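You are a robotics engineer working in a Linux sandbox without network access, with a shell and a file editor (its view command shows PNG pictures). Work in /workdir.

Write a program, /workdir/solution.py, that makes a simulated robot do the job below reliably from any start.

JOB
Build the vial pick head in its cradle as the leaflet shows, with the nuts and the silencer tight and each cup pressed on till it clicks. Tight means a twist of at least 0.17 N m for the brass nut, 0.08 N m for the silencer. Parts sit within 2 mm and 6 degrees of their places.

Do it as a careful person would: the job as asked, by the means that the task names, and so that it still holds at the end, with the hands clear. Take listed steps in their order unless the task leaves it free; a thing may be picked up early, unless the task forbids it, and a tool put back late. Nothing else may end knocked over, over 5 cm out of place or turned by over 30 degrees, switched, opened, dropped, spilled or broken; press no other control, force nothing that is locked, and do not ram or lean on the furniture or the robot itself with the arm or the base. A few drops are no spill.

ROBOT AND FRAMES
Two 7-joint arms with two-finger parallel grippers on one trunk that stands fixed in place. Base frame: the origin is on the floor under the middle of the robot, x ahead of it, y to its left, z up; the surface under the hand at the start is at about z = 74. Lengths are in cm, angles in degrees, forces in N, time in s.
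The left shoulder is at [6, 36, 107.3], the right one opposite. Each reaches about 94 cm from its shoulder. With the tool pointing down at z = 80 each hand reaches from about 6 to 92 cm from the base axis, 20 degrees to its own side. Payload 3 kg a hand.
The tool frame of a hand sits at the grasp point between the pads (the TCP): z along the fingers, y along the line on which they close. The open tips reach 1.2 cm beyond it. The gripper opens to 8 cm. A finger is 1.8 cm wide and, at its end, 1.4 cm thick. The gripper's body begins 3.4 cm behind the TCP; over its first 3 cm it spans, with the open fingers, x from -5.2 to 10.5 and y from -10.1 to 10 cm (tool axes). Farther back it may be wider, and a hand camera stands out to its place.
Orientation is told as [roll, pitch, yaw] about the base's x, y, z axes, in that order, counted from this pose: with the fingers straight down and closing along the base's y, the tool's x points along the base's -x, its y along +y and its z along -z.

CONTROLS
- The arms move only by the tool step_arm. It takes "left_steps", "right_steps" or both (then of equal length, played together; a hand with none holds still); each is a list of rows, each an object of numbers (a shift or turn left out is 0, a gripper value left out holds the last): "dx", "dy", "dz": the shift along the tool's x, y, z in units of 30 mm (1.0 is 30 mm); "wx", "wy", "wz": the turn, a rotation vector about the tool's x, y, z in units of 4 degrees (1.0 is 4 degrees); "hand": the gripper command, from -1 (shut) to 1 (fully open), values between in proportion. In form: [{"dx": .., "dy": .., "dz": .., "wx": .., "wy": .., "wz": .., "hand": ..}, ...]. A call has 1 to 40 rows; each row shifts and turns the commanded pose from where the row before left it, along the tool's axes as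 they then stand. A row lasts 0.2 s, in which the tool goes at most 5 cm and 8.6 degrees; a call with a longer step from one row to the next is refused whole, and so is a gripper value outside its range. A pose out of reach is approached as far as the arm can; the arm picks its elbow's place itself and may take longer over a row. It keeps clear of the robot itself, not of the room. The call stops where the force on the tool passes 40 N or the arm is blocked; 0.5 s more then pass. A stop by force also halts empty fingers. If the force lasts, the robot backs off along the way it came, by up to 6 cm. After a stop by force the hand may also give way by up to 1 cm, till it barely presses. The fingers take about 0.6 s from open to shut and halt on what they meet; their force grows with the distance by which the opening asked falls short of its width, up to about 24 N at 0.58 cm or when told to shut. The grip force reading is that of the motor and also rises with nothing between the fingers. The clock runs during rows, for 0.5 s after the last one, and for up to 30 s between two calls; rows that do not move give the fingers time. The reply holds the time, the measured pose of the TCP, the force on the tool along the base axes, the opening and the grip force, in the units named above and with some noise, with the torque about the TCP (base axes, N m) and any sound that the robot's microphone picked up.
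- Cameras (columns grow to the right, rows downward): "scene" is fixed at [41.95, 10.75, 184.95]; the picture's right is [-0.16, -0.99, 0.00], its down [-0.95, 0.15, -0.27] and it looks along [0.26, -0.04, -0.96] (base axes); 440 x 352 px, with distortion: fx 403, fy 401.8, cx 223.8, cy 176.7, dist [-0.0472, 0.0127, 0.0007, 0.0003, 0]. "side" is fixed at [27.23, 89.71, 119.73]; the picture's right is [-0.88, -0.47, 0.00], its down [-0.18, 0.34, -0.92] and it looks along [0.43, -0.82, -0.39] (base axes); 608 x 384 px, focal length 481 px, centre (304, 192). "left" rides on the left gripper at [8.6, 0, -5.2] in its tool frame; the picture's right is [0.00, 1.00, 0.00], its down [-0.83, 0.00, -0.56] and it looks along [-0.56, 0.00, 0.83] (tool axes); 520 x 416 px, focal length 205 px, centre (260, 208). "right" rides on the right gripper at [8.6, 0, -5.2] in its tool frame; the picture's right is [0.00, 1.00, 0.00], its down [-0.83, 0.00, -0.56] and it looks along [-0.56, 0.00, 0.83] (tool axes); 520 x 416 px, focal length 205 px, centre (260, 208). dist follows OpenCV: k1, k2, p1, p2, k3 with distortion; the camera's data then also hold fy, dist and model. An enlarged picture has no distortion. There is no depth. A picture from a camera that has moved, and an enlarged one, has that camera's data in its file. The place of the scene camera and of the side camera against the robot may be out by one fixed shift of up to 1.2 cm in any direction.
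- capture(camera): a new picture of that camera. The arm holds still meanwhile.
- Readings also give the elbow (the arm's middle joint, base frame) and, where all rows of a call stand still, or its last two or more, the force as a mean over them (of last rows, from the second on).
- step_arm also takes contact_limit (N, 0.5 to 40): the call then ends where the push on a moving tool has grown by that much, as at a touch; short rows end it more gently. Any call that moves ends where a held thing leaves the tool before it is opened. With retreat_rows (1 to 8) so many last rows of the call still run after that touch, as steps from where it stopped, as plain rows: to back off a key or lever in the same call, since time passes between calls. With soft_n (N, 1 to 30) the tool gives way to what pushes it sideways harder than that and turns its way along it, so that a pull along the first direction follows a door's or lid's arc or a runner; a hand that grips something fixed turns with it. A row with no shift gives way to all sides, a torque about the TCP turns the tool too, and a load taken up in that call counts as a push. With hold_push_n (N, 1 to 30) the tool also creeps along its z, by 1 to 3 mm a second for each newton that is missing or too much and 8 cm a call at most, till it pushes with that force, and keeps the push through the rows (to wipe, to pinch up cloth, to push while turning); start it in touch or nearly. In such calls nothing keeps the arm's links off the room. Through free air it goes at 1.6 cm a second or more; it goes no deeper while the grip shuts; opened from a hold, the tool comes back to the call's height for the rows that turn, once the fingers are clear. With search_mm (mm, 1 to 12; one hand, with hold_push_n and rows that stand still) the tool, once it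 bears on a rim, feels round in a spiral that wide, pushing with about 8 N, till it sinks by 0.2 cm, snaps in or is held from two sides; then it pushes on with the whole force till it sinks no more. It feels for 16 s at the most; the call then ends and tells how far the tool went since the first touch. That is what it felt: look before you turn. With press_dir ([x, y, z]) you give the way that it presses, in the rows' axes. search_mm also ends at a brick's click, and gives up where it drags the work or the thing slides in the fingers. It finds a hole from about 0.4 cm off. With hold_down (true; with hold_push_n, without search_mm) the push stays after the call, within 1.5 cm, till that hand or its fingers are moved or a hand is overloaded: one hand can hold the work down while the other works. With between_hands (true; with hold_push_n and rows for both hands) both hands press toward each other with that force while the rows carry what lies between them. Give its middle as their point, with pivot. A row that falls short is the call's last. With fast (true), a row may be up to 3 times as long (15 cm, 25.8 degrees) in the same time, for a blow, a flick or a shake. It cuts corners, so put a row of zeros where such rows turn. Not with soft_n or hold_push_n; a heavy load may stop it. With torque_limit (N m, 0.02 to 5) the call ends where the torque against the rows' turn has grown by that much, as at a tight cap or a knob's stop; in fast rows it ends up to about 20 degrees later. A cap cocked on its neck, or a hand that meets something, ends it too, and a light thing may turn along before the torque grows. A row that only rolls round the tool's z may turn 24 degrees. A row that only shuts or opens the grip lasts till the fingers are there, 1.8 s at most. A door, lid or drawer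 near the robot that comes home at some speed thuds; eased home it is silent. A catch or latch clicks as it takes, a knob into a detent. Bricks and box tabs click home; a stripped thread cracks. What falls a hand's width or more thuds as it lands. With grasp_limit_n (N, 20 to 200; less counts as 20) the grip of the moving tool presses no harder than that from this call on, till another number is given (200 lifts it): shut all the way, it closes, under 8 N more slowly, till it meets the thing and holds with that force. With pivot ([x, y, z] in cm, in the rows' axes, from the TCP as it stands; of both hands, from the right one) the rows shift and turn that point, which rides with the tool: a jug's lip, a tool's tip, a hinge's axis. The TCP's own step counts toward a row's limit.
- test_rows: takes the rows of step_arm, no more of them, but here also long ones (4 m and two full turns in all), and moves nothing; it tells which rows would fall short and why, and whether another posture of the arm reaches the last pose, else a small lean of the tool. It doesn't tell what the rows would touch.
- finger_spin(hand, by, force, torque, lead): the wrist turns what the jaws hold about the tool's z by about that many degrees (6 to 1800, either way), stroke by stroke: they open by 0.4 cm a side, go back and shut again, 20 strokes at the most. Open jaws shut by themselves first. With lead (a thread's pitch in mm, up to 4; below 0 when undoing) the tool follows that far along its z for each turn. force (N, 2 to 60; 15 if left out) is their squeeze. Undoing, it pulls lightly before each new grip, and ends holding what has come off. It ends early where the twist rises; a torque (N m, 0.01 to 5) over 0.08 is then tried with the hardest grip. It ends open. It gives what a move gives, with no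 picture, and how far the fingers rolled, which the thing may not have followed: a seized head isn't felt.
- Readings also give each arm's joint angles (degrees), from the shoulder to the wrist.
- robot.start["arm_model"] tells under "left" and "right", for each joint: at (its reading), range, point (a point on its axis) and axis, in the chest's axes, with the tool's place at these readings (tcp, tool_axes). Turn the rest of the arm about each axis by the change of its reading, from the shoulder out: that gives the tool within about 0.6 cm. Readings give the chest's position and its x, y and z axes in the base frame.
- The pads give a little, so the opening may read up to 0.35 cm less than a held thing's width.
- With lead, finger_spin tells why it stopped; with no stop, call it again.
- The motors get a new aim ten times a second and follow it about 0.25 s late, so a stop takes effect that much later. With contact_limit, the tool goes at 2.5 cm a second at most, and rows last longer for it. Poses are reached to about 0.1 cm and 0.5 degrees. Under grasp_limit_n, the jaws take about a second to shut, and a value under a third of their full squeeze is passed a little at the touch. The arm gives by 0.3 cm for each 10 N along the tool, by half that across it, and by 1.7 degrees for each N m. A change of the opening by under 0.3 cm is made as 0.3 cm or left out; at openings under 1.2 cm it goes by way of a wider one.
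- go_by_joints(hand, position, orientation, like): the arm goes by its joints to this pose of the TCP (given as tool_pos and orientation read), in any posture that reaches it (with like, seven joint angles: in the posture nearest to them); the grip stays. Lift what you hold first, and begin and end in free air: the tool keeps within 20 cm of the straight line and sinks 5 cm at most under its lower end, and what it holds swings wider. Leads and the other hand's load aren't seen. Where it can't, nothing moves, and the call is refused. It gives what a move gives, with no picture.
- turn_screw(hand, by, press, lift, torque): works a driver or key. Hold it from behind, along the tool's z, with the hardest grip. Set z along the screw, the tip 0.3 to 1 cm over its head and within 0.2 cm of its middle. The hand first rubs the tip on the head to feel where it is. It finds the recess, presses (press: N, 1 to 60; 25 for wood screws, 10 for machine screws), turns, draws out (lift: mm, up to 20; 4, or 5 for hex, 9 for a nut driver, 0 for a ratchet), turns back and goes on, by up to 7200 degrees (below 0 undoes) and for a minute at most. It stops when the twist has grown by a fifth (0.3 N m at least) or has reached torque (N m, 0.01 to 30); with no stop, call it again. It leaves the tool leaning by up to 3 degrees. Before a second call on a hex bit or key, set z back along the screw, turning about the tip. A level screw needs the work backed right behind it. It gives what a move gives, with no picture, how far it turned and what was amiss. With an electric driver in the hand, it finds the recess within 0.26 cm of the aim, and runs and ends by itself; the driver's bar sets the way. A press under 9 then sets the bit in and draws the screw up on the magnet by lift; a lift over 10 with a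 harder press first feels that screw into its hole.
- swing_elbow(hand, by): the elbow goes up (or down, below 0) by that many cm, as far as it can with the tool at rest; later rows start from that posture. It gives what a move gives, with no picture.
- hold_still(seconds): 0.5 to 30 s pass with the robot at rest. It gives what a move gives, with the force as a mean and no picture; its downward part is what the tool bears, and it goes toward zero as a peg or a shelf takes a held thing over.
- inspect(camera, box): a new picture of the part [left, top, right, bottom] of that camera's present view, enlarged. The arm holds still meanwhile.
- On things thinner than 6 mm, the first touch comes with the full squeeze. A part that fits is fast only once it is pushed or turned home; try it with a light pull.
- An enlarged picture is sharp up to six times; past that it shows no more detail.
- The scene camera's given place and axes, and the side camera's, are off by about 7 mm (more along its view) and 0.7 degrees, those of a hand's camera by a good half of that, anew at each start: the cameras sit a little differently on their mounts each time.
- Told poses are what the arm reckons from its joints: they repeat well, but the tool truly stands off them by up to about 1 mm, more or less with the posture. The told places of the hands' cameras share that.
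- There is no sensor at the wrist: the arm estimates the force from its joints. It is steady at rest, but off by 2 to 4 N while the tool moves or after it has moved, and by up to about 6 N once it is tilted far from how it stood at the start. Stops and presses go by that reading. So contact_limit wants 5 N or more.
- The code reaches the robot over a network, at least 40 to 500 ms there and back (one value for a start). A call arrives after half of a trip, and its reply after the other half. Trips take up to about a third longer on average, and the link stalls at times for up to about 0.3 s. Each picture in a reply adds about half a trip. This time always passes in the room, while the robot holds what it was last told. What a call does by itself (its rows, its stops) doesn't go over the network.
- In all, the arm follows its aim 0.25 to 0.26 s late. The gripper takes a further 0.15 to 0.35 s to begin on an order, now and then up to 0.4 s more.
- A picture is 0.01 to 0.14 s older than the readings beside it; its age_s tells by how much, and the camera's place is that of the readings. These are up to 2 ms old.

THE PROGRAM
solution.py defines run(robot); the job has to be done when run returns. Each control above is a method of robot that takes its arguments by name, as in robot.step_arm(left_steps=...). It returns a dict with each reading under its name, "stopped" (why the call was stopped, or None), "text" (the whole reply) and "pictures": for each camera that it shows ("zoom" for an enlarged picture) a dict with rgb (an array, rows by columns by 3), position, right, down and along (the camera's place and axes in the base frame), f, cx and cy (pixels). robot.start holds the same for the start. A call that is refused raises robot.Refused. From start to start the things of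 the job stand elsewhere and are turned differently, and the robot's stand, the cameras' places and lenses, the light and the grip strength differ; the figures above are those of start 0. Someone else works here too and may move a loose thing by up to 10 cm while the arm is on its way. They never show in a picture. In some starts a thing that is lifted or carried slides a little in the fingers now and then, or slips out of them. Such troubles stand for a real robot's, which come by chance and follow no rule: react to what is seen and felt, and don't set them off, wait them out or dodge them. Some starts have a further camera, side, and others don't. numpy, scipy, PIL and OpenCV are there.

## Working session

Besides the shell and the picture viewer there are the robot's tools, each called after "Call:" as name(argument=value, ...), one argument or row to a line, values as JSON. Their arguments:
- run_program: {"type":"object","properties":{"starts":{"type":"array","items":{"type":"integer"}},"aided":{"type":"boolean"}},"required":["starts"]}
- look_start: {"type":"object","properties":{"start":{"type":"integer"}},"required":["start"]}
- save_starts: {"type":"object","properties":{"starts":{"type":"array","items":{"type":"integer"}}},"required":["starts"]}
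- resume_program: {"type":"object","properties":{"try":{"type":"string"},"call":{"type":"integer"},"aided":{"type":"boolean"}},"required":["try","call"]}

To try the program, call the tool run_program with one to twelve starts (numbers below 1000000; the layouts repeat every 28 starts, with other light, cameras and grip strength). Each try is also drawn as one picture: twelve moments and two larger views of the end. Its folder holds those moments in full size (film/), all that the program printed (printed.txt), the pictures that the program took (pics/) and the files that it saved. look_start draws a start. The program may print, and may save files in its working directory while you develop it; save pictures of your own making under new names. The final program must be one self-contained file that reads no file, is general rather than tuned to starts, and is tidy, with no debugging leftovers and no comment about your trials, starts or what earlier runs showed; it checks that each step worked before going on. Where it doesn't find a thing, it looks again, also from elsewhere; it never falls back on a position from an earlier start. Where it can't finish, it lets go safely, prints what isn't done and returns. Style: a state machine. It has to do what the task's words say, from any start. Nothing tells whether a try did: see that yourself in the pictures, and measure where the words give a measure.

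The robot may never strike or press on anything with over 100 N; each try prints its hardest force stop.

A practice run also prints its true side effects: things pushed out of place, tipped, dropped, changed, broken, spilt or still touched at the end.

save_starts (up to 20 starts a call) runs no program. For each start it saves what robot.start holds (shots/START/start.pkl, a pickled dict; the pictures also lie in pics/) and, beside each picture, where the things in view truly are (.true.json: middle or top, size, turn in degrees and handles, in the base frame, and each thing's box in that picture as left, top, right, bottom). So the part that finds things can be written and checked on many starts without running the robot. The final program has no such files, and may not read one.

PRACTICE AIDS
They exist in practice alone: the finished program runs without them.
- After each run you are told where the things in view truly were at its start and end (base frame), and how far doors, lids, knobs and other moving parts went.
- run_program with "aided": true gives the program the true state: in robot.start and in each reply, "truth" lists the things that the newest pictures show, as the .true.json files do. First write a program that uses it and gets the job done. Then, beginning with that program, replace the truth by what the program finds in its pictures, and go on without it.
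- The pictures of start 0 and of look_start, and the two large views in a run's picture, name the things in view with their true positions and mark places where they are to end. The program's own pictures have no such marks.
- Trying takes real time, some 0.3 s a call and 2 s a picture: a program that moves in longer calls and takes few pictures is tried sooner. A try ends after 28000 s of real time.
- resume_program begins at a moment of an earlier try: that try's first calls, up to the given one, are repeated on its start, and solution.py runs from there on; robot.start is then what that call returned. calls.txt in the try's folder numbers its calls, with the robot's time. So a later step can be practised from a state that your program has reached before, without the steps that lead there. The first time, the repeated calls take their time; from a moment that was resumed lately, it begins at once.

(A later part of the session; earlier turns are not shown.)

```bash
cd /workdir; ls dev dev/src; wc -l dev/src/*.py solution.py; cat dev/dropper.py; cat dev/full.py; cat dev/build.sh
```

```text
dev:
ba.pkl
build.sh
cl
drop.py
dropper.py
drops.py
e1.py
e2.py
e3.py
e4.py
e5.py
e6.py
ed.py
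f017.pkl
fallen.py
fits.py
full.py
lib.py
m.png
m2.png
m_scene.png
mk.sh
mksnap.py
mont.py
rec.py
rp.py
show.py
snap.py
src
sumlog.py
t1.py
t10.py
t11.py
t12.py
t13.py
t14.py
t15.py
t16.py
t17.py
t18.py
t19.py
t2.py
t20.py
t21.py
t22.py
t23.py
t24.py
t25.py
t26.py
t27.py
t3.py
t4.py
t5.py
t6.py
t7.py
t8.py
t9.py
t_cup.py
t_fit.py
t_grey.py
t_hold.py
t_map.py
t_plate.py
tight.py
top.py
x1.py
x2.py
x3.py
x4.py
x5.py
x6.py
x7.py
x8.py

dev/src:
10_head.py
20_vision.py
30_hand.py
40_bench.py
50_cell.py
60_job.py
   292 dev/src/10_head.py
   479 dev/src/20_vision.py
   274 dev/src/30_hand.py
   130 dev/src/40_bench.py
   457 dev/src/50_cell.py
   375 dev/src/60_job.py
  2127 solution.py
  4134 total

# ---- practice only: lets go of each part once, somewhere on its way
MAX_CALLS = 2600
PLACES[:] = [p for p in PLACES if p.shape not in THREADS] + [p for p in PLACES if p.shape in THREADS][1:]
_DROP = {'at': -1, 'rng': None, 'lost': set()}
_travel0 = Hand.travel
def _truth(job):
    return [(t['name'][:12], np.round(t['centre'], 1).tolist(), t.get('tilt')) for t in REC.truth or () if t.get('tilt', 0) > 5]
def _travel(self, pos, axes, over, width=None):
    job = globals().get('JOB')
    if not self.held or _DROP['at'] == len(job.filled) or level_gap(pos, self.pos) < 6:
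        return _travel0(self, pos, axes, over, width)
    rng = _DROP['rng'] = _DROP['rng'] or np.random.default_rng(int(abs(self.mount[0]) * 1e6))
    _DROP['at'] = len(job.filled); play0 = self.play
    def play(rows, **k):
        at = int(rng.integers(4, max(5, len(rows) - 5))); rows = [dict(r) for r in rows[:at + 3]]
        rows[at]['hand'] = (self.span + 0.7) / 4 - 1
        play0(rows); name = self.held.shape.name; play0([{'hand': -1.0}], grasp_limit_n=200)
        raise Trouble(f'DROP {name} {self.pos}')
    self.play = play
    try: return _travel0(self, pos, axes, over, width)
    finally: del self.play
Hand.travel = _travel
def _skip(self, why):
    place = self.place; print('SKIP', why, place.shape.name, place.station)
    if why == 'lost' and place.shape in (STEM, SPACER): _DROP['lost'].add(place.station)
    self.filled.append(place); self.seated, self.tightened, self.troubles, self.steps, self.failed_aims = None, False, 0, 0, []
_insert0, _step0, _missing0 = Job.insert, Job.step, Job.missing
def _insert(self):
    if self.place.shape not in THREADS: return _insert0(self)
    self.offer(self.fitter, self.place); self.put_down(self.fitter); _skip(self, 'ok')
    return State.FETCH if self.open_places else State.FINISH
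def _step(self, state):
    if (self.troubles > 5 or self.steps > 50) and not self.holder and len(self.open_places) > 1:
        _skip(self, 'lost'); state = State.FETCH
    while state is State.FETCH and self.place.shape in (SPACER, CUP) and self.place.station in _DROP['lost']:
        _skip(self, 'no stem')
    return _step0(self, state)
Job.insert, Job.step = _insert, _step
_run = run
def _wrap(name):
    f = getattr(Job, name)
    def g(self):
        if type(REC).__name__ != 'Replay': _pickle.dump(snap(self), open(f'snap_{REC.n + OFFSET}_{name}.pkl', 'wb'))
        globals()['JOB'] = self
        if name in STOP_AT or len(self.filled) >= STOP_FILLED or REC.n > MAX_CALLS: raise SystemError('stop')
        print(('\n' if name in ('fetch', 'gather') else '') + f'[{REC.n} {self.left.readings["time_s"]:.0f}s {name}]', end=' '); return f(self)
    setattr(Job, name, g)
MAX_CALLS = globals().get('MAX_CALLS', 1100); OFFSET = globals().get('OFFSET', 0); STOP_AT = globals().get('STOP_AT', ()); STOP_FILLED = globals().get('STOP_FILLED', 99)
if 'SNAP' in globals():
    def _first(self):
        unsnap(self, SNAP); return State[FIRST]
    Job.calibrate = _first
for _s in State:
    _n = _s.name.lower()
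    if _n != 'done' and not (_n == 'calibrate' and 'SNAP' in globals()): _wrap(_n)
import builtins as _bi
_log = []
def print(*a, end=' | ', **k):
    _log.append(' '.join(map(str, a)) + end)
    if type(globals().get('REC')).__name__ != 'Replay': open('log.txt', 'a').write(_log[-1])
def run(robot):
    dev_main(robot, _run)
    j = globals().get('JOB'); _bi.print('filled', len(j.filled), ''.join(_log)[-300:])
#!/bin/bash
# usage: dev/build.sh [tail.py ...]
cd /workdir && cat dev/src/*.py "$@" > solution.py && python3 -m py_compile solution.py && wc -l solution.py
```

```bash
cd /workdir; cat dev/src/10_head.py dev/src/20_vision.py
```

```text
"""Builds the vial pick head in its cradle, in the order of the leaflet.

Each hand camera is first calibrated on the manifold's holes. The parts are then found by colour and
measured by fitting their known outlines to the pictures. A part that the fitting hand cannot reach
upright is fetched by the other hand and stood on the bench where both reach it.
Lengths are in cm, angles in degrees, forces in N, twists in N m.
"""
from collections import Counter
from dataclasses import dataclass, replace
from enum import Enum, auto
from itertools import islice, product

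import cv2
import numpy as np
from scipy import ndimage
from scipy.optimize import least_squares, minimize
from scipy.spatial.distance import cdist
from scipy.spatial.transform import Rotation

UP = np.array([0.0, 0.0, 1.0])

# The robot.
TOOL_DOWN = np.diag([-1.0, 1.0, -1.0])
CAMERA_AXES = np.array([[0, 1, 0], [-0.8269, 0, -0.5623], [-0.5623, 0, 0.8269]]).T
CAMERA_PLACE = np.array([8.63, 0.0, -5.15])
CAMERA_F, CAMERA_SIZE = 204.6, np.array([520, 416])
WRIST_REACH, WRIST_BACK, WRIST_ASIDE = 71.75, 20.7, 8.8
STEEPEST_PITCH = 52
BENCH_GUESS, BENCH_EDGE = 74.0, 53.5

# The manifold: distances along it from its middle hole toward the port, heights over its top.
MANIFOLD_HEIGHT = 4.58
STEM_HOLES = (5.0, 2.5, 0.0, -2.5, -5.0)
STUDS = (9.0, -9.0)
PORT = 13.4
HOLE_RADIUS = 0.49
PLATE_TOP, STUD_TOP, BARB_FOOT, STEM_TOP = 1.4, 2.5, 3.2, 4.0
CRADLE_MIDDLE, CRADLE_TOP, CRADLE_SIZE = 2.3, -4.2, np.array([31.6, 10.0, 0.3])

# The keeper plate, the rack and the leaflet.
PLATE_SIZE = np.array([20.8, 3.4, 1.0])
RACK_SIZE, RACK_STATIONS = np.array([23.0, 5.0, 1.6]), (9.5, 5.7, 1.9, -1.9, -5.7, -9.5)
LEAFLET_LEAN, LEAFLET_WIDTH, LEAFLET_HEIGHT = 20.0, 38.0, 28.0


class Trouble(Exception):
    """A step did not work and has to be tried again."""


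# ---------------------------------------------------------------- geometry

def unit(v):
    return np.asarray(v, float) / np.linalg.norm(v)


def turn(vector):
    return Rotation.from_rotvec(np.array(vector, float), degrees=True).as_matrix()


def heading(v):
    return np.degrees(np.arctan2(v[1], v[0]))


def wrapped(angle):
    return (angle + 180) % 360 - 180


def bearing(angle):
    return np.array([np.cos(np.radians(angle)), np.sin(np.radians(angle)), 0.0])


def level_gap(a, b):
    return float(np.hypot(a[0] - b[0], a[1] - b[1]))


def at_height(p, z):
    return np.array([p[0], p[1], z], float)


def angle_between(a, b):
    return float(np.degrees(np.arctan2(np.linalg.norm(np.cross(a, b)), np.dot(a, b))))


def swing(a, b):
    """The shortest turn from direction a to direction b, as a rotation vector."""
    axis = np.cross(a, b)
    size = np.linalg.norm(axis)
    return axis / size * angle_between(a, b) if size > 1e-9 else np.zeros(3)


def tool_axes(yaw, lean=(0.0, 0.0, 0.0)):
    """The tool pointing down, turned by yaw and then leant by a level rotation vector."""
    return turn(lean) @ turn(UP * yaw) @ TOOL_DOWN


def pitched_axes(yaw, pitch, roll=0.0):
    """The tool pointing down, turned by yaw and then pitched so that its camera rises."""
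    return tool_axes(yaw) @ turn([0, pitch, 0]) @ turn([roll, 0, 0])


def yaw_and_lean(axes):
    lean = swing(-UP, axes[:, 2])
    return heading(-(turn(-lean) @ axes)[:, 0]), lean


def frame_about(axis):
    """Right-handed axes whose third is the given direction."""
    first = unit(np.cross([0.0, 1.0, 0.0] if abs(axis[1]) < 0.9 else [1.0, 0.0, 0.0], axis))
    return np.column_stack([first, np.cross(axis, first), axis])


def ring(count):
    angle = np.linspace(0, 2 * np.pi, count, endpoint=False)
    return np.column_stack([np.cos(angle), np.sin(angle), np.zeros(count)])


def corners(low, high):
    return np.array(np.meshgrid(*zip(low, high))).reshape(3, -1).T


def around(points, margin):
    return corners(np.min(points, axis=0) - margin, np.max(points, axis=0) + margin)


def gaps_to_path(points, start, end):
    """The level distances of points from the straight way between two places."""
    way, offsets = (end - start)[:2], (points - start)[:, :2]
    share = np.clip(offsets @ way / max(way @ way, 1e-9), 0, 1)
    return np.linalg.norm(offsets - share[:, None] * way, axis=1)


def block_points(origin, along, low, high, spacing=0.7):
    """Points on the top and the sides of an upright block, given in the frame of a level direction."""
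    ticks = [np.linspace(a, b, int(np.ceil((b - a) / spacing)) + 1) for a, b in zip(low, high)]
    grid = np.array(np.meshgrid(*ticks)).reshape(3, -1).T
    skin = np.isclose(grid, high).any(1) | np.isclose(grid[:, :2], low[:2]).any(1)
    return origin + grid[skin] @ np.array([along, np.cross(UP, along), UP])


# ---------------------------------------------------------------- parts

@dataclass(frozen=True)
class Shape:
    """A round part: its profile as (radius, height) from the foot up, and how it is seen and held.

    `fallen` lists the tilts at which it rests when not upright; from the tilt `steady` it rights itself.
    """
    name: str
    profile: tuple
    grip_height: float
    grip_width: float
    tint: tuple = None
    bore: tuple = None
    spigot: float = 0.0
    round_from: float = 0.0
    roughness: float = 0.035
    soft: bool = False
    fallen: tuple = ()
    steady: float = 0.0

    @property
    def height(self):
        return self.profile[-1][1]


YELLOW, BLUE = (0.0, 1.0, -1.0), (-1.0, 0.0, 1.0)
STEM = Shape('stem', ((0.38, 0), (0.46, 0.12), (0.46, 1.4), (0.9, 1.4), (0.9, 1.8), (0.6, 1.8), (0.6, 4.48),
                      (0.48, 4.6), (0.25, 4.6), (0.25, 4.85), (0.32, 4.95), (0.32, 5.15), (0.2, 5.4)),
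             3.7, 1.2, bore=(0.13, 5.4), spigot=1.2, fallen=(96.4,), steady=3.5)
SILENCER = Shape('silencer', ((0.48, 0), (0.48, 0.6), (1.05, 0.6), (1.05, 1.39), (0.95, 1.4), (0.95, 4.1), (0.78, 4.3)),
                 3.6, 1.9, spigot=0.6, round_from=1.4, fallen=(89, 180), steady=4.0)
NUT = Shape('nut', ((0.63, 0), (0.63, 1.1), (1.0, 1.1), (1.1, 1.2), (1.1, 1.95), (0.95, 2.1)),
            1.75, 2.2, YELLOW, roughness=0.06, fallen=(69, 90, 180), steady=13.0)
SPACER = Shape('spacer', ((0.9, 0), (0.95, 0.05), (0.95, 1.75), (0.9, 1.8)),
               1.5, 1.9, YELLOW, fallen=(90,), steady=25.0)
CUP = Shape('cup', ((0.79, 0), (0.79, 0.9), (0.5, 1.1), (0.77, 1.33), (0.5, 1.6), (0.77, 2.0), (0.77, 2.05)),
            1.55, 1.58, BLUE, soft=True, fallen=(90, 180), steady=20.0)
STUD = Shape('stud', ((0.29, 0), (0.29, 0.85), (0.19, 1.1)), 0.6, 0.6)
PLATE = Shape('keeper plate', ((1.7, 0),), 0.0, 3.4)
SEAL_HEIGHT, HEXAGON_HEIGHT = 0.65, 1.0  # the black seal of a stem and the black hexagon of the silencer


@dataclass(eq=False)
class Part:
    """A round part somewhere: the middle of its foot and its axis.

    Its lowest `sunk` cm are hidden, and `pinch` tells along which direction and by what share it is squashed.
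    """
    shape: Shape
    foot: np.ndarray
    axis: np.ndarray
    sunk: float = 0.0
    pinch: tuple = (0.0, 0.0, 0.0)

    @property
    def frame(self):
        squash = np.outer(self.pinch, self.pinch) / max(np.linalg.norm(self.pinch), 1e-9)
        return (np.eye(3) - squash) @ frame_about(self.axis)

    def point(self, height):
        return self.foot + self.axis * height

    @property
    def middle(self):
        return self.point(self.shape.height / 2)

    @property
    def tilt(self):
        return angle_between(self.axis, UP)

    @property
    def upright(self):
        return self.axis[2] > 0.94

    @property
    def ground(self):
        """The place on which it rests."""
        rise, spread = self.axis[2], np.hypot(self.axis[0], self.axis[1])
        return at_height(self.middle, self.foot[2] + min(z * rise - r * spread for r, z in self.shape.profile))

    def span(self, direction):
        """Its width between fingers that close along that direction."""
        return self.shape.height if abs(self.axis @ direction) > 0.7 else self.shape.grip_width

    def moved(self, axes, origin):
        """The part given in a frame, told in the frame around that."""
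        return replace(self, foot=axes @ self.foot + origin, axis=axes @ self.axis, pinch=axes @ self.pinch)

    def seen_from(self, axes, origin):
        return self.moved(axes.T, -axes.T @ origin)

    def skin(self):
        circle = ring(12) @ self.frame.T
        return np.vstack([self.point(z) + r * circle for r, z in self.shape.profile])


def resting(shape, ground, axis=UP):
    """A part with this axis that rests on that place."""
    part = Part(shape, np.zeros(3), axis)
    return replace(part, foot=ground - part.ground)


def tilted(tilt, toward):
    return turn(tilt * bearing(toward + 90)) @ UP


def fallen_poses(shape, ground):
    """The poses in which a part may have come to rest on a place. A spacer's two ends are alike."""
    headings = range(90, 271 if shape is SPACER else 450, 12 if shape.height > 3 else 30)
    return [resting(shape, ground, tilted(tilt, angle))
            for tilt in shape.fallen for angle in (headings if tilt < 180 else (0,))]


@dataclass(eq=False)
class Bar:
    """A long flat thing: the middle of its top and the direction of its length."""
    top: np.ndarray
    along: np.ndarray

    def point(self, along, across=0.0, up=0.0):
        return self.top + along * self.along + across * np.cross(UP, self.along) + up * UP

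    def moved(self, axes, origin):
        return replace(self, top=axes @ self.top + origin, along=axes @ self.along)

    def seen_from(self, axes, origin):
        return self.moved(axes.T, -axes.T @ origin)

    def covers(self, place, size):
        offset = place - self.top
        return abs(offset @ self.along) < size[0] / 2 and abs(offset @ np.cross(UP, self.along)) < size[1] / 2

    def skin(self, size):
        return block_points(self.top, self.along, -size * [0.5, 0.5, 1], size * [0.5, 0.5, 0])


class Plate(Bar):
    """The keeper plate."""
    shape, sunk = PLATE, 0.0

    @property
    def foot(self):
        return self.top - PLATE_SIZE[2] * UP

    ground = foot

    def span(self, _):
        return PLATE_SIZE[1]

    def skin(self, size=PLATE_SIZE):
        return super().skin(size)


# ---------------------------------------------------------------- pictures

WEAK_FIT, GOOD_FIT, SURE_FIT = 0.35, 0.55, 0.9


class View:
    """A hand camera's picture with the pose of the tool at that moment."""

    def __init__(self, picture, tool_pos, mount, width, load=None):
        self.rgb = np.asarray(picture['rgb'], np.float32)
        self.f, self.centre = picture['f'], np.array([picture['cx'], picture['cy']])
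        self.size = np.array(self.rgb.shape[1::-1])
        told = np.column_stack([picture['right'], picture['down'], picture['along']])
        self.tool_axes = Rotation.from_matrix(told @ CAMERA_AXES.T).as_matrix()
        self.tool_pos, self.width, self.load = np.array(tool_pos, float), width, load
        self.remount(mount)

    def remount(self, mount):
        self.pos, self.axes = camera_pose(self.tool_pos, self.tool_axes, mount)

    def project(self, points):
        local = (np.asarray(points) - self.pos) @ self.axes
        return self.centre + self.f * local[..., :2] / np.maximum(local[..., 2:], 0.1)

    def on_level(self, pixels, z):
        """Where the rays of these pixels meet the level plane at height z."""
        pixels = np.asarray(pixels, float)
        rays = np.concatenate([(pixels - self.centre) / self.f, np.ones_like(pixels[..., :1])], -1) @ self.axes.T
        return self.pos + rays * ((z - self.pos[2]) / np.minimum(rays[..., 2:], -1e-3))

    def scale(self, point):
        """Pixels per cm at that point."""
        return self.f / max((point - self.pos) @ self.axes[:, 2], 1.0)

    def shows(self, pixels, border=1.0):
        return ((pixels > border) & (pixels < self.size - border)).all(-1)

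    def sees(self, point):
        """Tells whether a point lies well within the picture and clear of the hand."""
        pixel = self.project(point)
        clear = cv2.erode(self.clear_of_hand(), np.ones((21, 21), np.uint8))
        return bool(self.shows(pixel, 20) and clear[int(pixel[1]), int(pixel[0])])

    def screened(self, place, points):
        """Tells whether the line of sight to a place passes by one of these points."""
        sight = unit(place - self.pos)
        nearer = points[(points - place) @ sight < 0.5]
        return np.linalg.norm(np.cross(nearer - place, sight), axis=1).min(initial=9) < 0.7

    @property
    def grey(self):
        return self.rgb.mean(2)

    def balanced(self):
        """The picture with the bench, which is most of its paler half, made neutral grey."""
        pixels = self.rgb[::4, ::4].reshape(-1, 3)
        pale = pixels[pixels.min(1) >= 0.8 * np.percentile(pixels.min(1), 75)]
        return self.rgb / np.maximum(np.median(pale, axis=0), 1.0)

    def behind_hand(self, points):
        """Tells for each point whether the hand stands between it and the camera."""
        eye, local = (self.pos - self.tool_pos) @ self.tool_axes, (points - self.tool_pos) @ self.tool_axes
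        boxes = np.array(finger_boxes(self.width - 0.06) + [PALM_BOX])
        shares = (boxes[None] - eye) / (local - eye + 1e-9)[:, None, None]
        enter, leave = shares.min(2).max(2), shares.max(2).min(2)
        return ((enter < leave) & (enter < 1.0) & (leave > 0)).any(1)

    def clear_of_hand(self):
        """The pixels that the gripper's body, its fingers and their load do not cover."""
        mask = np.ones(self.rgb.shape[:2], np.uint8)
        boxes = [around(box, 0.15) @ self.tool_axes.T + self.tool_pos for box in finger_boxes(self.width) + [PALM_BOX]]
        for box in boxes + ([around(self.load.skin(), 0.2)] if self.load else []):
            cv2.fillConvexPoly(mask, cv2.convexHull(self.project(box).astype(np.int32)), 0)
        return mask


def camera_pose(pos, axes, mount):
    """The camera's place and axes for a pose of the tool and a mounting error (shift, turn)."""
    told = axes @ CAMERA_AXES
    return pos + axes @ CAMERA_PLACE + told @ mount[:3], told @ turn(mount[3:6])


def sample(image, pixels):
    return ndimage.map_coordinates(image, [pixels[..., 1] - 0.5, pixels[..., 0] - 0.5], order=1, mode='nearest')


class Plan:
    """A picture redrawn as seen from straight above, true to scale at one height."""

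    def __init__(self, view, z, low, high, step):
        self.low, self.step, self.z = np.array(low[:2], float), step, z
        shape = np.ceil((np.array(high[:2]) - self.low) / step).astype(int)
        pixels = view.project(self.point(np.moveaxis(np.indices(shape[::-1])[::-1], 0, -1)))
        maps = (pixels - 0.5).astype(np.float32)
        self.rgb = cv2.remap(view.balanced().astype(np.float32), maps, None, cv2.INTER_LINEAR)
        self.valid = view.shows(pixels) & (cv2.remap(view.clear_of_hand(), maps, None, cv2.INTER_NEAREST) > 0)
        self.grey = self.rgb.mean(2)

    def point(self, cell):
        flat = self.low + np.asarray(cell, float) * self.step
        return np.concatenate([flat, np.full_like(flat[..., :1], self.z)], -1)
< truncated lines 395-492 >
...ilter1d(values, blur, axis=-1, order=1, mode='nearest'), 0)
    peak = slope.argmax(-1)[..., None]
    weight = slope ** 3 * (np.abs(np.arange(len(offsets)) - peak) <= 2 * blur) + 1e-30
    return (weight * offsets).sum(-1) / weight.sum(-1), slope.max(-1)


def fit_hole(view, centre, radius):
    """The middle of the dark round hole next to a given point, in the level plane through it, or None."""
    spokes, image = ring(48), view.grey
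    reach = radius + np.linspace(-0.45, 0.45, 41) * radius
    for _ in range(3):
        pixels = view.project(centre + spokes[:, None] * reach[:, None])
        if not view.shows(pixels).all():
            return None
        edge, _ = steepest(sample(image, pixels), reach, 3)
        terms = spokes + UP
        fit = least_squares(lambda q: terms @ q - edge, [0, 0, radius], loss='cauchy', f_scale=0.03 * radius)
        centre = centre + at_height(fit.x, 0)
    round_enough = np.percentile(np.abs(fit.fun), 75) < 0.06 * radius and abs(fit.x[2] / radius - 1) < 0.2
    return centre if round_enough else None


def row_of_spots(spots, stations, slack):
    """The bar on which the most spots lie at the given stations, with the spot for each station met."""
    best = (None, {})
    for i, first in enumerate(spots):
        for second in spots[:i]:
            if abs(level_gap(first, second) - abs(stations[1] - stations[0])) > slack:
                continue
            for along in (unit(second - first), unit(first - second)):
                for station in stations:
                    bar = Bar(first - station * along, along)
                    for _ in range(2):
                        gaps = np.linalg.norm(spots - np.array([bar.point(s) for s in stations])[:, None], axis=2)
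                        met = {s: spots[g.argmin()] for s, g in zip(stations, gaps) if g.min() < slack + 0.07 * abs(s)}
                        bar = bar_through(met) if len(met) > 1 else bar
                    if len(met) > len(best[1]):
                        best = (bar, met)
    return best


def bar_through(points):
    """The bar that passes best through points given by their stations along it."""
    stations, places = np.array(list(points)), np.array(list(points.values()))
    along = unit(at_height((stations - stations.mean()) @ (places - places.mean(0)), 0))
    return Bar(places.mean(0) - stations.mean() * along, along)


def plate_marks():
    """Points on the edges of the plate's top, their tangents and points inside of them."""
    sides = [(0, side, station) for side in (-1.7, 1.7) for station in np.arange(-10, 10.1, 0.25)]
    points, tangents, inner = [np.array(sides)], [np.tile(UP, (len(sides), 1))], [np.array(sides) * UP]
    circle = ring(28)[:, ::-1]
    for station in STEM_HOLES + STUDS:
        points.append((0.38 if station in STUDS else 0.635) * circle + station * UP)
        tangents.append(np.cross([1, 0, 0], circle))
        inner.append(np.tile(station * UP, (len(circle), 1)))
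    return points, tangents, inner


def round_marks(part, view):
    """Points that may lie on a round part's outline, their tangents, points inside of them, and its silhouette."""
    frame, profile = part.frame, [p for p in part.shape.profile if p[1] >= part.shape.round_from]
    eye = np.linalg.solve(frame, view.pos - part.foot)
    points, tangents, inner = [], [], []
    for radius, z in profile:
        circle = ring(max(12, int(radius * 70)))
        points.append(radius * circle + z * UP)
        tangents.append(np.cross(UP, circle))
        inner.append(np.tile(z * UP, (len(circle), 1)))
    circles = [view.project(part.foot + p @ frame.T) for p in points]
    mask = np.zeros(view.rgb.shape[:2], np.uint8)
    for (r0, z0), (r1, z1), pair in zip(profile, profile[1:], zip(circles, circles[1:])):
        hull = cv2.convexHull(np.clip((np.vstack(pair) - 0.5) * 16, -1e5, 1e5).astype(np.int32))
        cv2.fillConvexPoly(mask, hull, 1, shift=4)
        if z1 - z0 < 0.15:
            continue
        graze = (r0 + (r1 - r0) * (eye[2] - z0) / (z1 - z0)) / max(np.hypot(eye[0], eye[1]), 1e-6)
        share = np.linspace(0.1, 0.9, max(2, int((z1 - z0) / 0.1)))[:, None]
        for side in (-1, 1) if abs(graze) < 1 else ():
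            spoke = bearing(heading(eye) + side * np.degrees(np.arccos(graze)))
            low, high = r0 * spoke + z0 * UP, r1 * spoke + z1 * UP
            points.append(low + share * (high - low))
            tangents.append(np.tile(unit(high - low), (len(share), 1)))
            inner.append((z0 + share * (z1 - z0)) * UP)
    return points, tangents, inner, mask


def outline(part, view):
    """Points of the part's outline in its own frame, their outward normals in the picture, and which rim its bore."""
    frame, shape = part.frame, part.shape
    if shape is PLATE:
        (points, tangents, inner), mask = plate_marks(), np.zeros((2, 2))
    else:
        points, tangents, inner, mask = round_marks(part, view)
    count = sum(len(p) for p in points)
    if shape.bore and (view.pos - part.point(shape.bore[1])) @ part.axis > 1:
        points.append(shape.bore[0] * ring(40) + shape.bore[1] * UP)
        tangents.append(np.cross(UP, ring(40)))
        inner.append(np.tile(shape.bore[1] * UP, (40, 1)))
    points, tangents, inner = np.vstack(points), np.vstack(tangents), np.vstack(inner)
    pixels, ahead, within = (view.project(part.foot + p @ frame.T) for p in (points, points + 0.01 * tangents, inner))
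    normals = (ahead - pixels)[:, ::-1] * [1, -1]
    normals /= np.linalg.norm(normals, axis=1, keepdims=True) + 1e-12
    normals *= np.sign(((pixels - within) * normals).sum(1, keepdims=True))
    on_bore = np.arange(len(points)) >= count
    outside = sample(mask.astype(np.float32), pixels + 1.3 * normals) < 0.3
    keep = (outside | on_bore) & view.shows(pixels, 4) & ~view.behind_hand(part.foot + points @ frame.T)
    if part.sunk:
        keep &= points[:, 2] >= part.sunk
    return points[keep], normals[keep], on_bore[keep]


class Edges:
    """The slopes of a picture in which a part's outline stands out."""

    def __init__(self, view, shape):
        self.view, self.tinted, image = view, shape.tint is not None, view.balanced()
        layers = [-(image @ shape.tint)] if self.tinted else [image.mean(2), 2 * (image @ YELLOW)]
        layers = [cv2.GaussianBlur(layer.astype(np.float32), (0, 0), 1.3) for layer in layers]
        self.slopes = [np.gradient(layer)[::-1] for layer in layers]
        self.faint = 0.012 if self.tinted else 0.006

    def across(self, pixels, normals, on_bore):
        """How strongly the picture changes along the normals, one row for each outline point."""
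        slope = [sample(x, pixels) * normals[:, :1] + sample(y, pixels) * normals[:, 1:] for x, y in self.slopes]
        if self.tinted:
            return np.maximum(slope[0], 0)
        return np.where(on_bore[:, None], np.maximum(slope[0], 0), np.hypot(*slope))

    def likely(self, strength):
        return strength / (strength + 2 * self.faint)

    def support(self, part):
        """How well the part's outline lies on edges."""
        points, normals, on_bore = outline(part, self.view)
        pixels = self.view.project(part.foot + points @ part.frame.T)
        return self.likely(self.across(pixels[:, None], normals, on_bore)).sum() / max(len(points), 100)


def shift_to_match(part, view, edges, reach):
    """The shift in the picture at which the part's outline meets the most edges."""
    points, normals, on_bore = (a[::2] for a in outline(part, view))
    if len(points) < 10:
        return np.zeros(2)
    pixels = view.project(part.foot + points @ part.frame.T)
    reach = reach * view.scale(part.middle)
    ticks = np.arange(-reach, reach + 1, max(2.0, reach / 25))
    shifts = np.array(np.meshgrid(ticks, ticks)).reshape(2, -1).T
    weight = np.where(on_bore, 2.0, 1.0)
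    return shifts[(weight @ edges.likely(edges.across(pixels[:, None] + shifts, normals, on_bore))).argmax()]


def fit_part(guess, views, loose, lean=0.01, reach=0.0, slide=UP):
    """Fits a part's outline to pictures; returns the part and the share of its outline that was found.

    `loose` tells how far the guess may be out along the base axes (or, as a matrix, along its columns) and
    `lean` how far its axis may be. With `reach` the part is first sought that far off in the last picture,
    in the plane whose normal is `slide`.
    """
    edges = [Edges(view, guess.shape) for view in views]
    spread = np.diag(loose) if np.ndim(loose) == 1 else np.asarray(loose)
    start, pivot = frame_about(guess.axis), guess.shape.grip_height * UP

    def pose(q):
        frame = start @ turn([q[3], q[4], 0])
        return guess.foot + start @ pivot + q[:3] - frame @ pivot, frame

    def part_at(q):
        foot, frame = pose(q)
        return replace(guess, foot=foot, axis=frame[:, 2])

    q = np.zeros(6)
    if reach:
        view = views[-1]
        pixel = view.project(guess.middle) + shift_to_match(guess, view, edges[-1], reach)
        ray = view.axes @ np.append((pixel - view.centre) / view.f, 1.0)
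        q[:3] = view.pos + ray * ((guess.middle - view.pos) @ slide) / (ray @ slide) - guess.middle
    for window in (0.16, 0.09, 0.06):
        part, marks, total = part_at(q), [], 0
        for view, edge in zip(views, edges):
            points, normals, on_bore = outline(part, view)
            if len(points) < 10:
                return guess, 0.0
            world = part.foot + points @ part.frame.T
            pixels, scale = view.project(world), view.scale(part.middle)
            steps = np.arange(-1, 1.01, 0.05) * max(window * scale, 3.0)
            strength = edge.across(pixels[:, None] + steps[:, None] * normals[:, None], normals, on_bore)
            peak = (strength * (1 - 0.5 * (steps / steps[-1]) ** 2)).argmax(1)
            weight = strength ** 4 * (np.abs(steps - steps[peak][:, None]) <= 2.0) + 1e-30
            found = pixels + normals * ((weight * steps).sum(1) / weight.sum(1))[:, None]
            best = strength[np.arange(len(peak)), peak]
            good = (best > edge.faint) & (peak > 0) & (peak < len(steps) - 1)
            own = (world - part.foot) @ pose(q)[1]
            marks.append((view, own[good], normals[good], found[good], scale, np.sqrt(edge.likely(best[good]))))
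            total += len(points)

        def misfit(q):
            foot, frame = pose(q)
            return np.concatenate([(((view.project(foot + own @ frame.T) - found) * normals).sum(1) + q[5]) / scale
                                   for view, own, normals, found, scale, _ in marks])

        def cost(q):
            miss = misfit(q) / 0.02
            robust = np.sign(miss) * np.sqrt(np.log1p(miss ** 2)) * np.concatenate([m[5] for m in marks])
            return np.concatenate([0.5 * robust, np.linalg.solve(spread, q[:3]), q[3:5] / lean, q[5:] / 0.5])

        q = least_squares(cost, q, x_scale=[0.1, 0.1, 0.1, *np.minimum(lean, (3, 3)), 1], max_nfev=25).x
    slack = max(guess.shape.roughness, 1.2 / min(m[4] for m in marks))
    clearness = np.minimum(np.concatenate([mark[5] for mark in marks]) ** 2 / 0.6, 1)
    return part_at(q), float(clearness[np.abs(misfit(q)) < slack].sum() / total)


def shows_hexagon(silencer, view):
    """Tells whether the silencer's black hexagon is where this pose has it."""
    front = unit(np.cross(silencer.axis, np.cross(view.pos - silencer.foot, silencer.axis)))
    hexagon, body = (view.project(silencer.point(np.linspace(low, high, 11)[:, None]) + front)
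                     for low, high in ((HEXAGON_HEIGHT - 0.25, HEXAGON_HEIGHT + 0.25), (2.2, 3.8)))
    return sample(view.grey, hexagon).min() < 0.42 * sample(view.grey, body).min()


def shows_bore(cup, view):
    """Tells whether the upper end of a standing cup is the one with the wide, dark bore."""
    top = cup.middle + (CUP.height / 2 - 0.08) * UP
    inner, outer = (np.median(sample(view.rgb[..., 2], view.project(top + r * ring(24)))) for r in (0.23, 0.58))
    return inner < 0.62 * outer


def fit_lying_stem(view, ground, reach):
    """Fits a stem that lies next to a place. Its sides are faint, so it is placed by its black seal."""
    guess = resting(STEM, ground, tilted(STEM.fallen[0], 0))
    plan = Plan(view, guess.point(SEAL_HEIGHT)[2], ground - reach - 6, ground + reach + 6, 0.06)
    likeness, seal, toward = plan.best_stem()
    if likeness < 1.9:
        return guess, 0.0
    axes = [tilted(STEM.fallen[0], toward + off) for off in range(-12, 13, 2)]
    stem = max((Part(STEM, seal - SEAL_HEIGHT * axis, axis) for axis in axes), key=Edges(view, STEM).support)
    part, share = fit_part(stem, [view], (0.06, 0.06, 0.03), np.array([1.5, 0.5]))
    return part, share + 0.3


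def fit_resting(guess, view, reach):
    """Fits a part that rests on something; one that lies may also be turned a little."""
    if abs(guess.axis[2]) > 0.9:
        part, share = fit_part(guess, [view], (1, 1, 0.03), reach=reach)
        if part.shape is CUP and shows_bore(part, view) == part.upright:
            return fit_part(resting(CUP, part.ground, -part.axis), [view], (1, 1, 0.03))
        return part, share
    if guess.shape is STEM:
        return fit_lying_stem(view, guess.ground, reach)
    part, share = fit_part(guess, [view], (1, 1, 0.05), np.array([10.0, 1.5]), reach)
    return part, share - 0.35 * (part.shape is SILENCER and not shows_hexagon(part, view))


def recognise(view, shapes, ground, reach):
    """The part of one of these shapes that rests next to a place, and how well it fits."""
    fits = [fit_resting(resting(shape, ground), view, reach) for shape in shapes]
    if max(share for _, share in fits) < SURE_FIT:
        poses = [pose for shape in shapes for pose in fallen_poses(shape, ground)[:1 if shape is STEM else None]]
        fits += [(part, share - 0.05) for part, share in (fit_resting(pose, view, reach) for pose in poses)]
    return max(fits, key=lambda fit: fit[1])


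def coloured_patches(view, z):
    """The yellow and the blue patches that would have a part's size at height z, as (tint, place)."""
    image, clear = view.balanced(), view.clear_of_hand()
    image = cv2.GaussianBlur(image.astype(np.float32), (0, 0), 0.8)
    light = image.mean(2) + 0.12
    found = []
    for tint, limit in ((YELLOW, 0.34), (BLUE, 0.5)):
        mask = (image @ tint / light > limit) & (clear > 0)
        labels = ndimage.label(ndimage.binary_fill_holes(mask))[0]
        for label, box in enumerate(ndimage.find_objects(labels), 1):
            patch = labels[box] == label
            pixel = np.array(ndimage.center_of_mass(patch))[::-1] + [box[1].start + 0.5, box[0].start + 0.5]
            place = view.on_level(pixel, z)
            area = patch.sum() / view.scale(place) ** 2 * (unit(place - view.pos) @ view.axes[:, 2])
            if 1.3 < area < 12 and level_gap(place, view.pos) < 60:
                found.append((tint, place))
    return found
```

Call:
run_program(
  starts=[0,2,5],
  aided=true,
)

```text
start 0: the simulator could not run this start; take another

start 2: the simulator could not run this start; take another

start 5: the program ran to its end; ended at 866 s after 382 calls; force stops 0; side effects: none; picture: runs/032_start5/film.png
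truly, at the start (base frame, cm): red keeper plate middle [89.8, 39.4, 74.5], turned -63.0 degrees; cup stem middle [67.4, 46.9, 77.1], turned -70.0 degrees; yellow spacer middle [66.5, 1.2, 74.9], turned -122.0 degrees; cup stem middle [68.7, 43.4, 77.1], turned -70.0 degrees; yellow spacer middle [75.1, -14.6, 74.9], turned -74.0 degrees; cup stem middle [70.0, 39.8, 77.1], turned -70.0 degrees; yellow spacer middle [74.4, -20.8, 74.9], turned -89.0 degrees; cup stem middle [71.3, 36.2, 77.1], turned -70.0 degrees; yellow spacer middle [60.5, -27.7, 74.9], turned -88.0 degrees; cup stem middle [72.6, 32.7, 77.1], turned -70.0 degrees; yellow spacer middle [56.8, -33.8, 74.9], turned -91.0 degrees; silencer middle [66.0, 50.5, 77.1], turned -70.0 degrees; suction cup middle [67.8, -4.4, 75.0], turned -72.0 degrees; suction cup middle [67.5, -14.8, 75.0], turned -97.0 degrees; suction cup middle [65.5, -9.1, 75.0], turned -52.0 degrees; suction cup middle [68.7, -27.2, 75.0], turned -111.0 degrees
truly, at the end (base frame, cm): red keeper plate middle [83.9, 39.1, 74.5], turned -63.0 degrees; cup stem middle [67.4, 46.9, 77.1], turned -70.0 degrees; yellow spacer middle [66.5, 1.2, 74.9], turned -122.0 degrees; cup stem middle [71.5, 34.6, 78.5], turned -88.0 degrees; yellow spacer middle [75.1, -14.6, 74.9], turned -74.0 degrees; cup stem middle [76.3, 17.0, 81.3], turned -123.0 degrees; yellow spacer middle [74.4, -20.8, 74.9], turned -89.0 degrees; cup stem middle [71.3, 36.3, 77.1], turned -68.0 degrees; yellow spacer middle [60.5, -27.7, 74.9], turned -88.0 degrees; cup stem middle [67.8, 29.1, 74.8], turned 81.0 degrees; yellow spacer middle [56.8, -33.8, 74.9], turned -91.0 degrees; silencer middle [69.0, 9.4, 76.1], turned 73.0 degrees; suction cup middle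 [67.8, -4.4, 75.0], turned -72.0 degrees; suction cup middle [67.5, -14.8, 75.0], turned -97.0 degrees; suction cup middle [65.5, -9.1, 75.0], turned -52.0 degrees; suction cup middle [68.7, -27.2, 75.0], turned -111.0 degrees
filled 17 [69.38 -1.94 75.09] 90 -47 0.95 | 
[381 858s gather] gather: the nut cannot be reached | [381 858s finish] not done: 1 x silencer | 17 of 18 parts are fitted. | calls 382 cpu 381 {'go_by_joints': (21, 73), 'step_arm': (163, 435), 'capture': (62, 58), 'hold_still': (33, 28), 'inspect': (103, 131)} |
```

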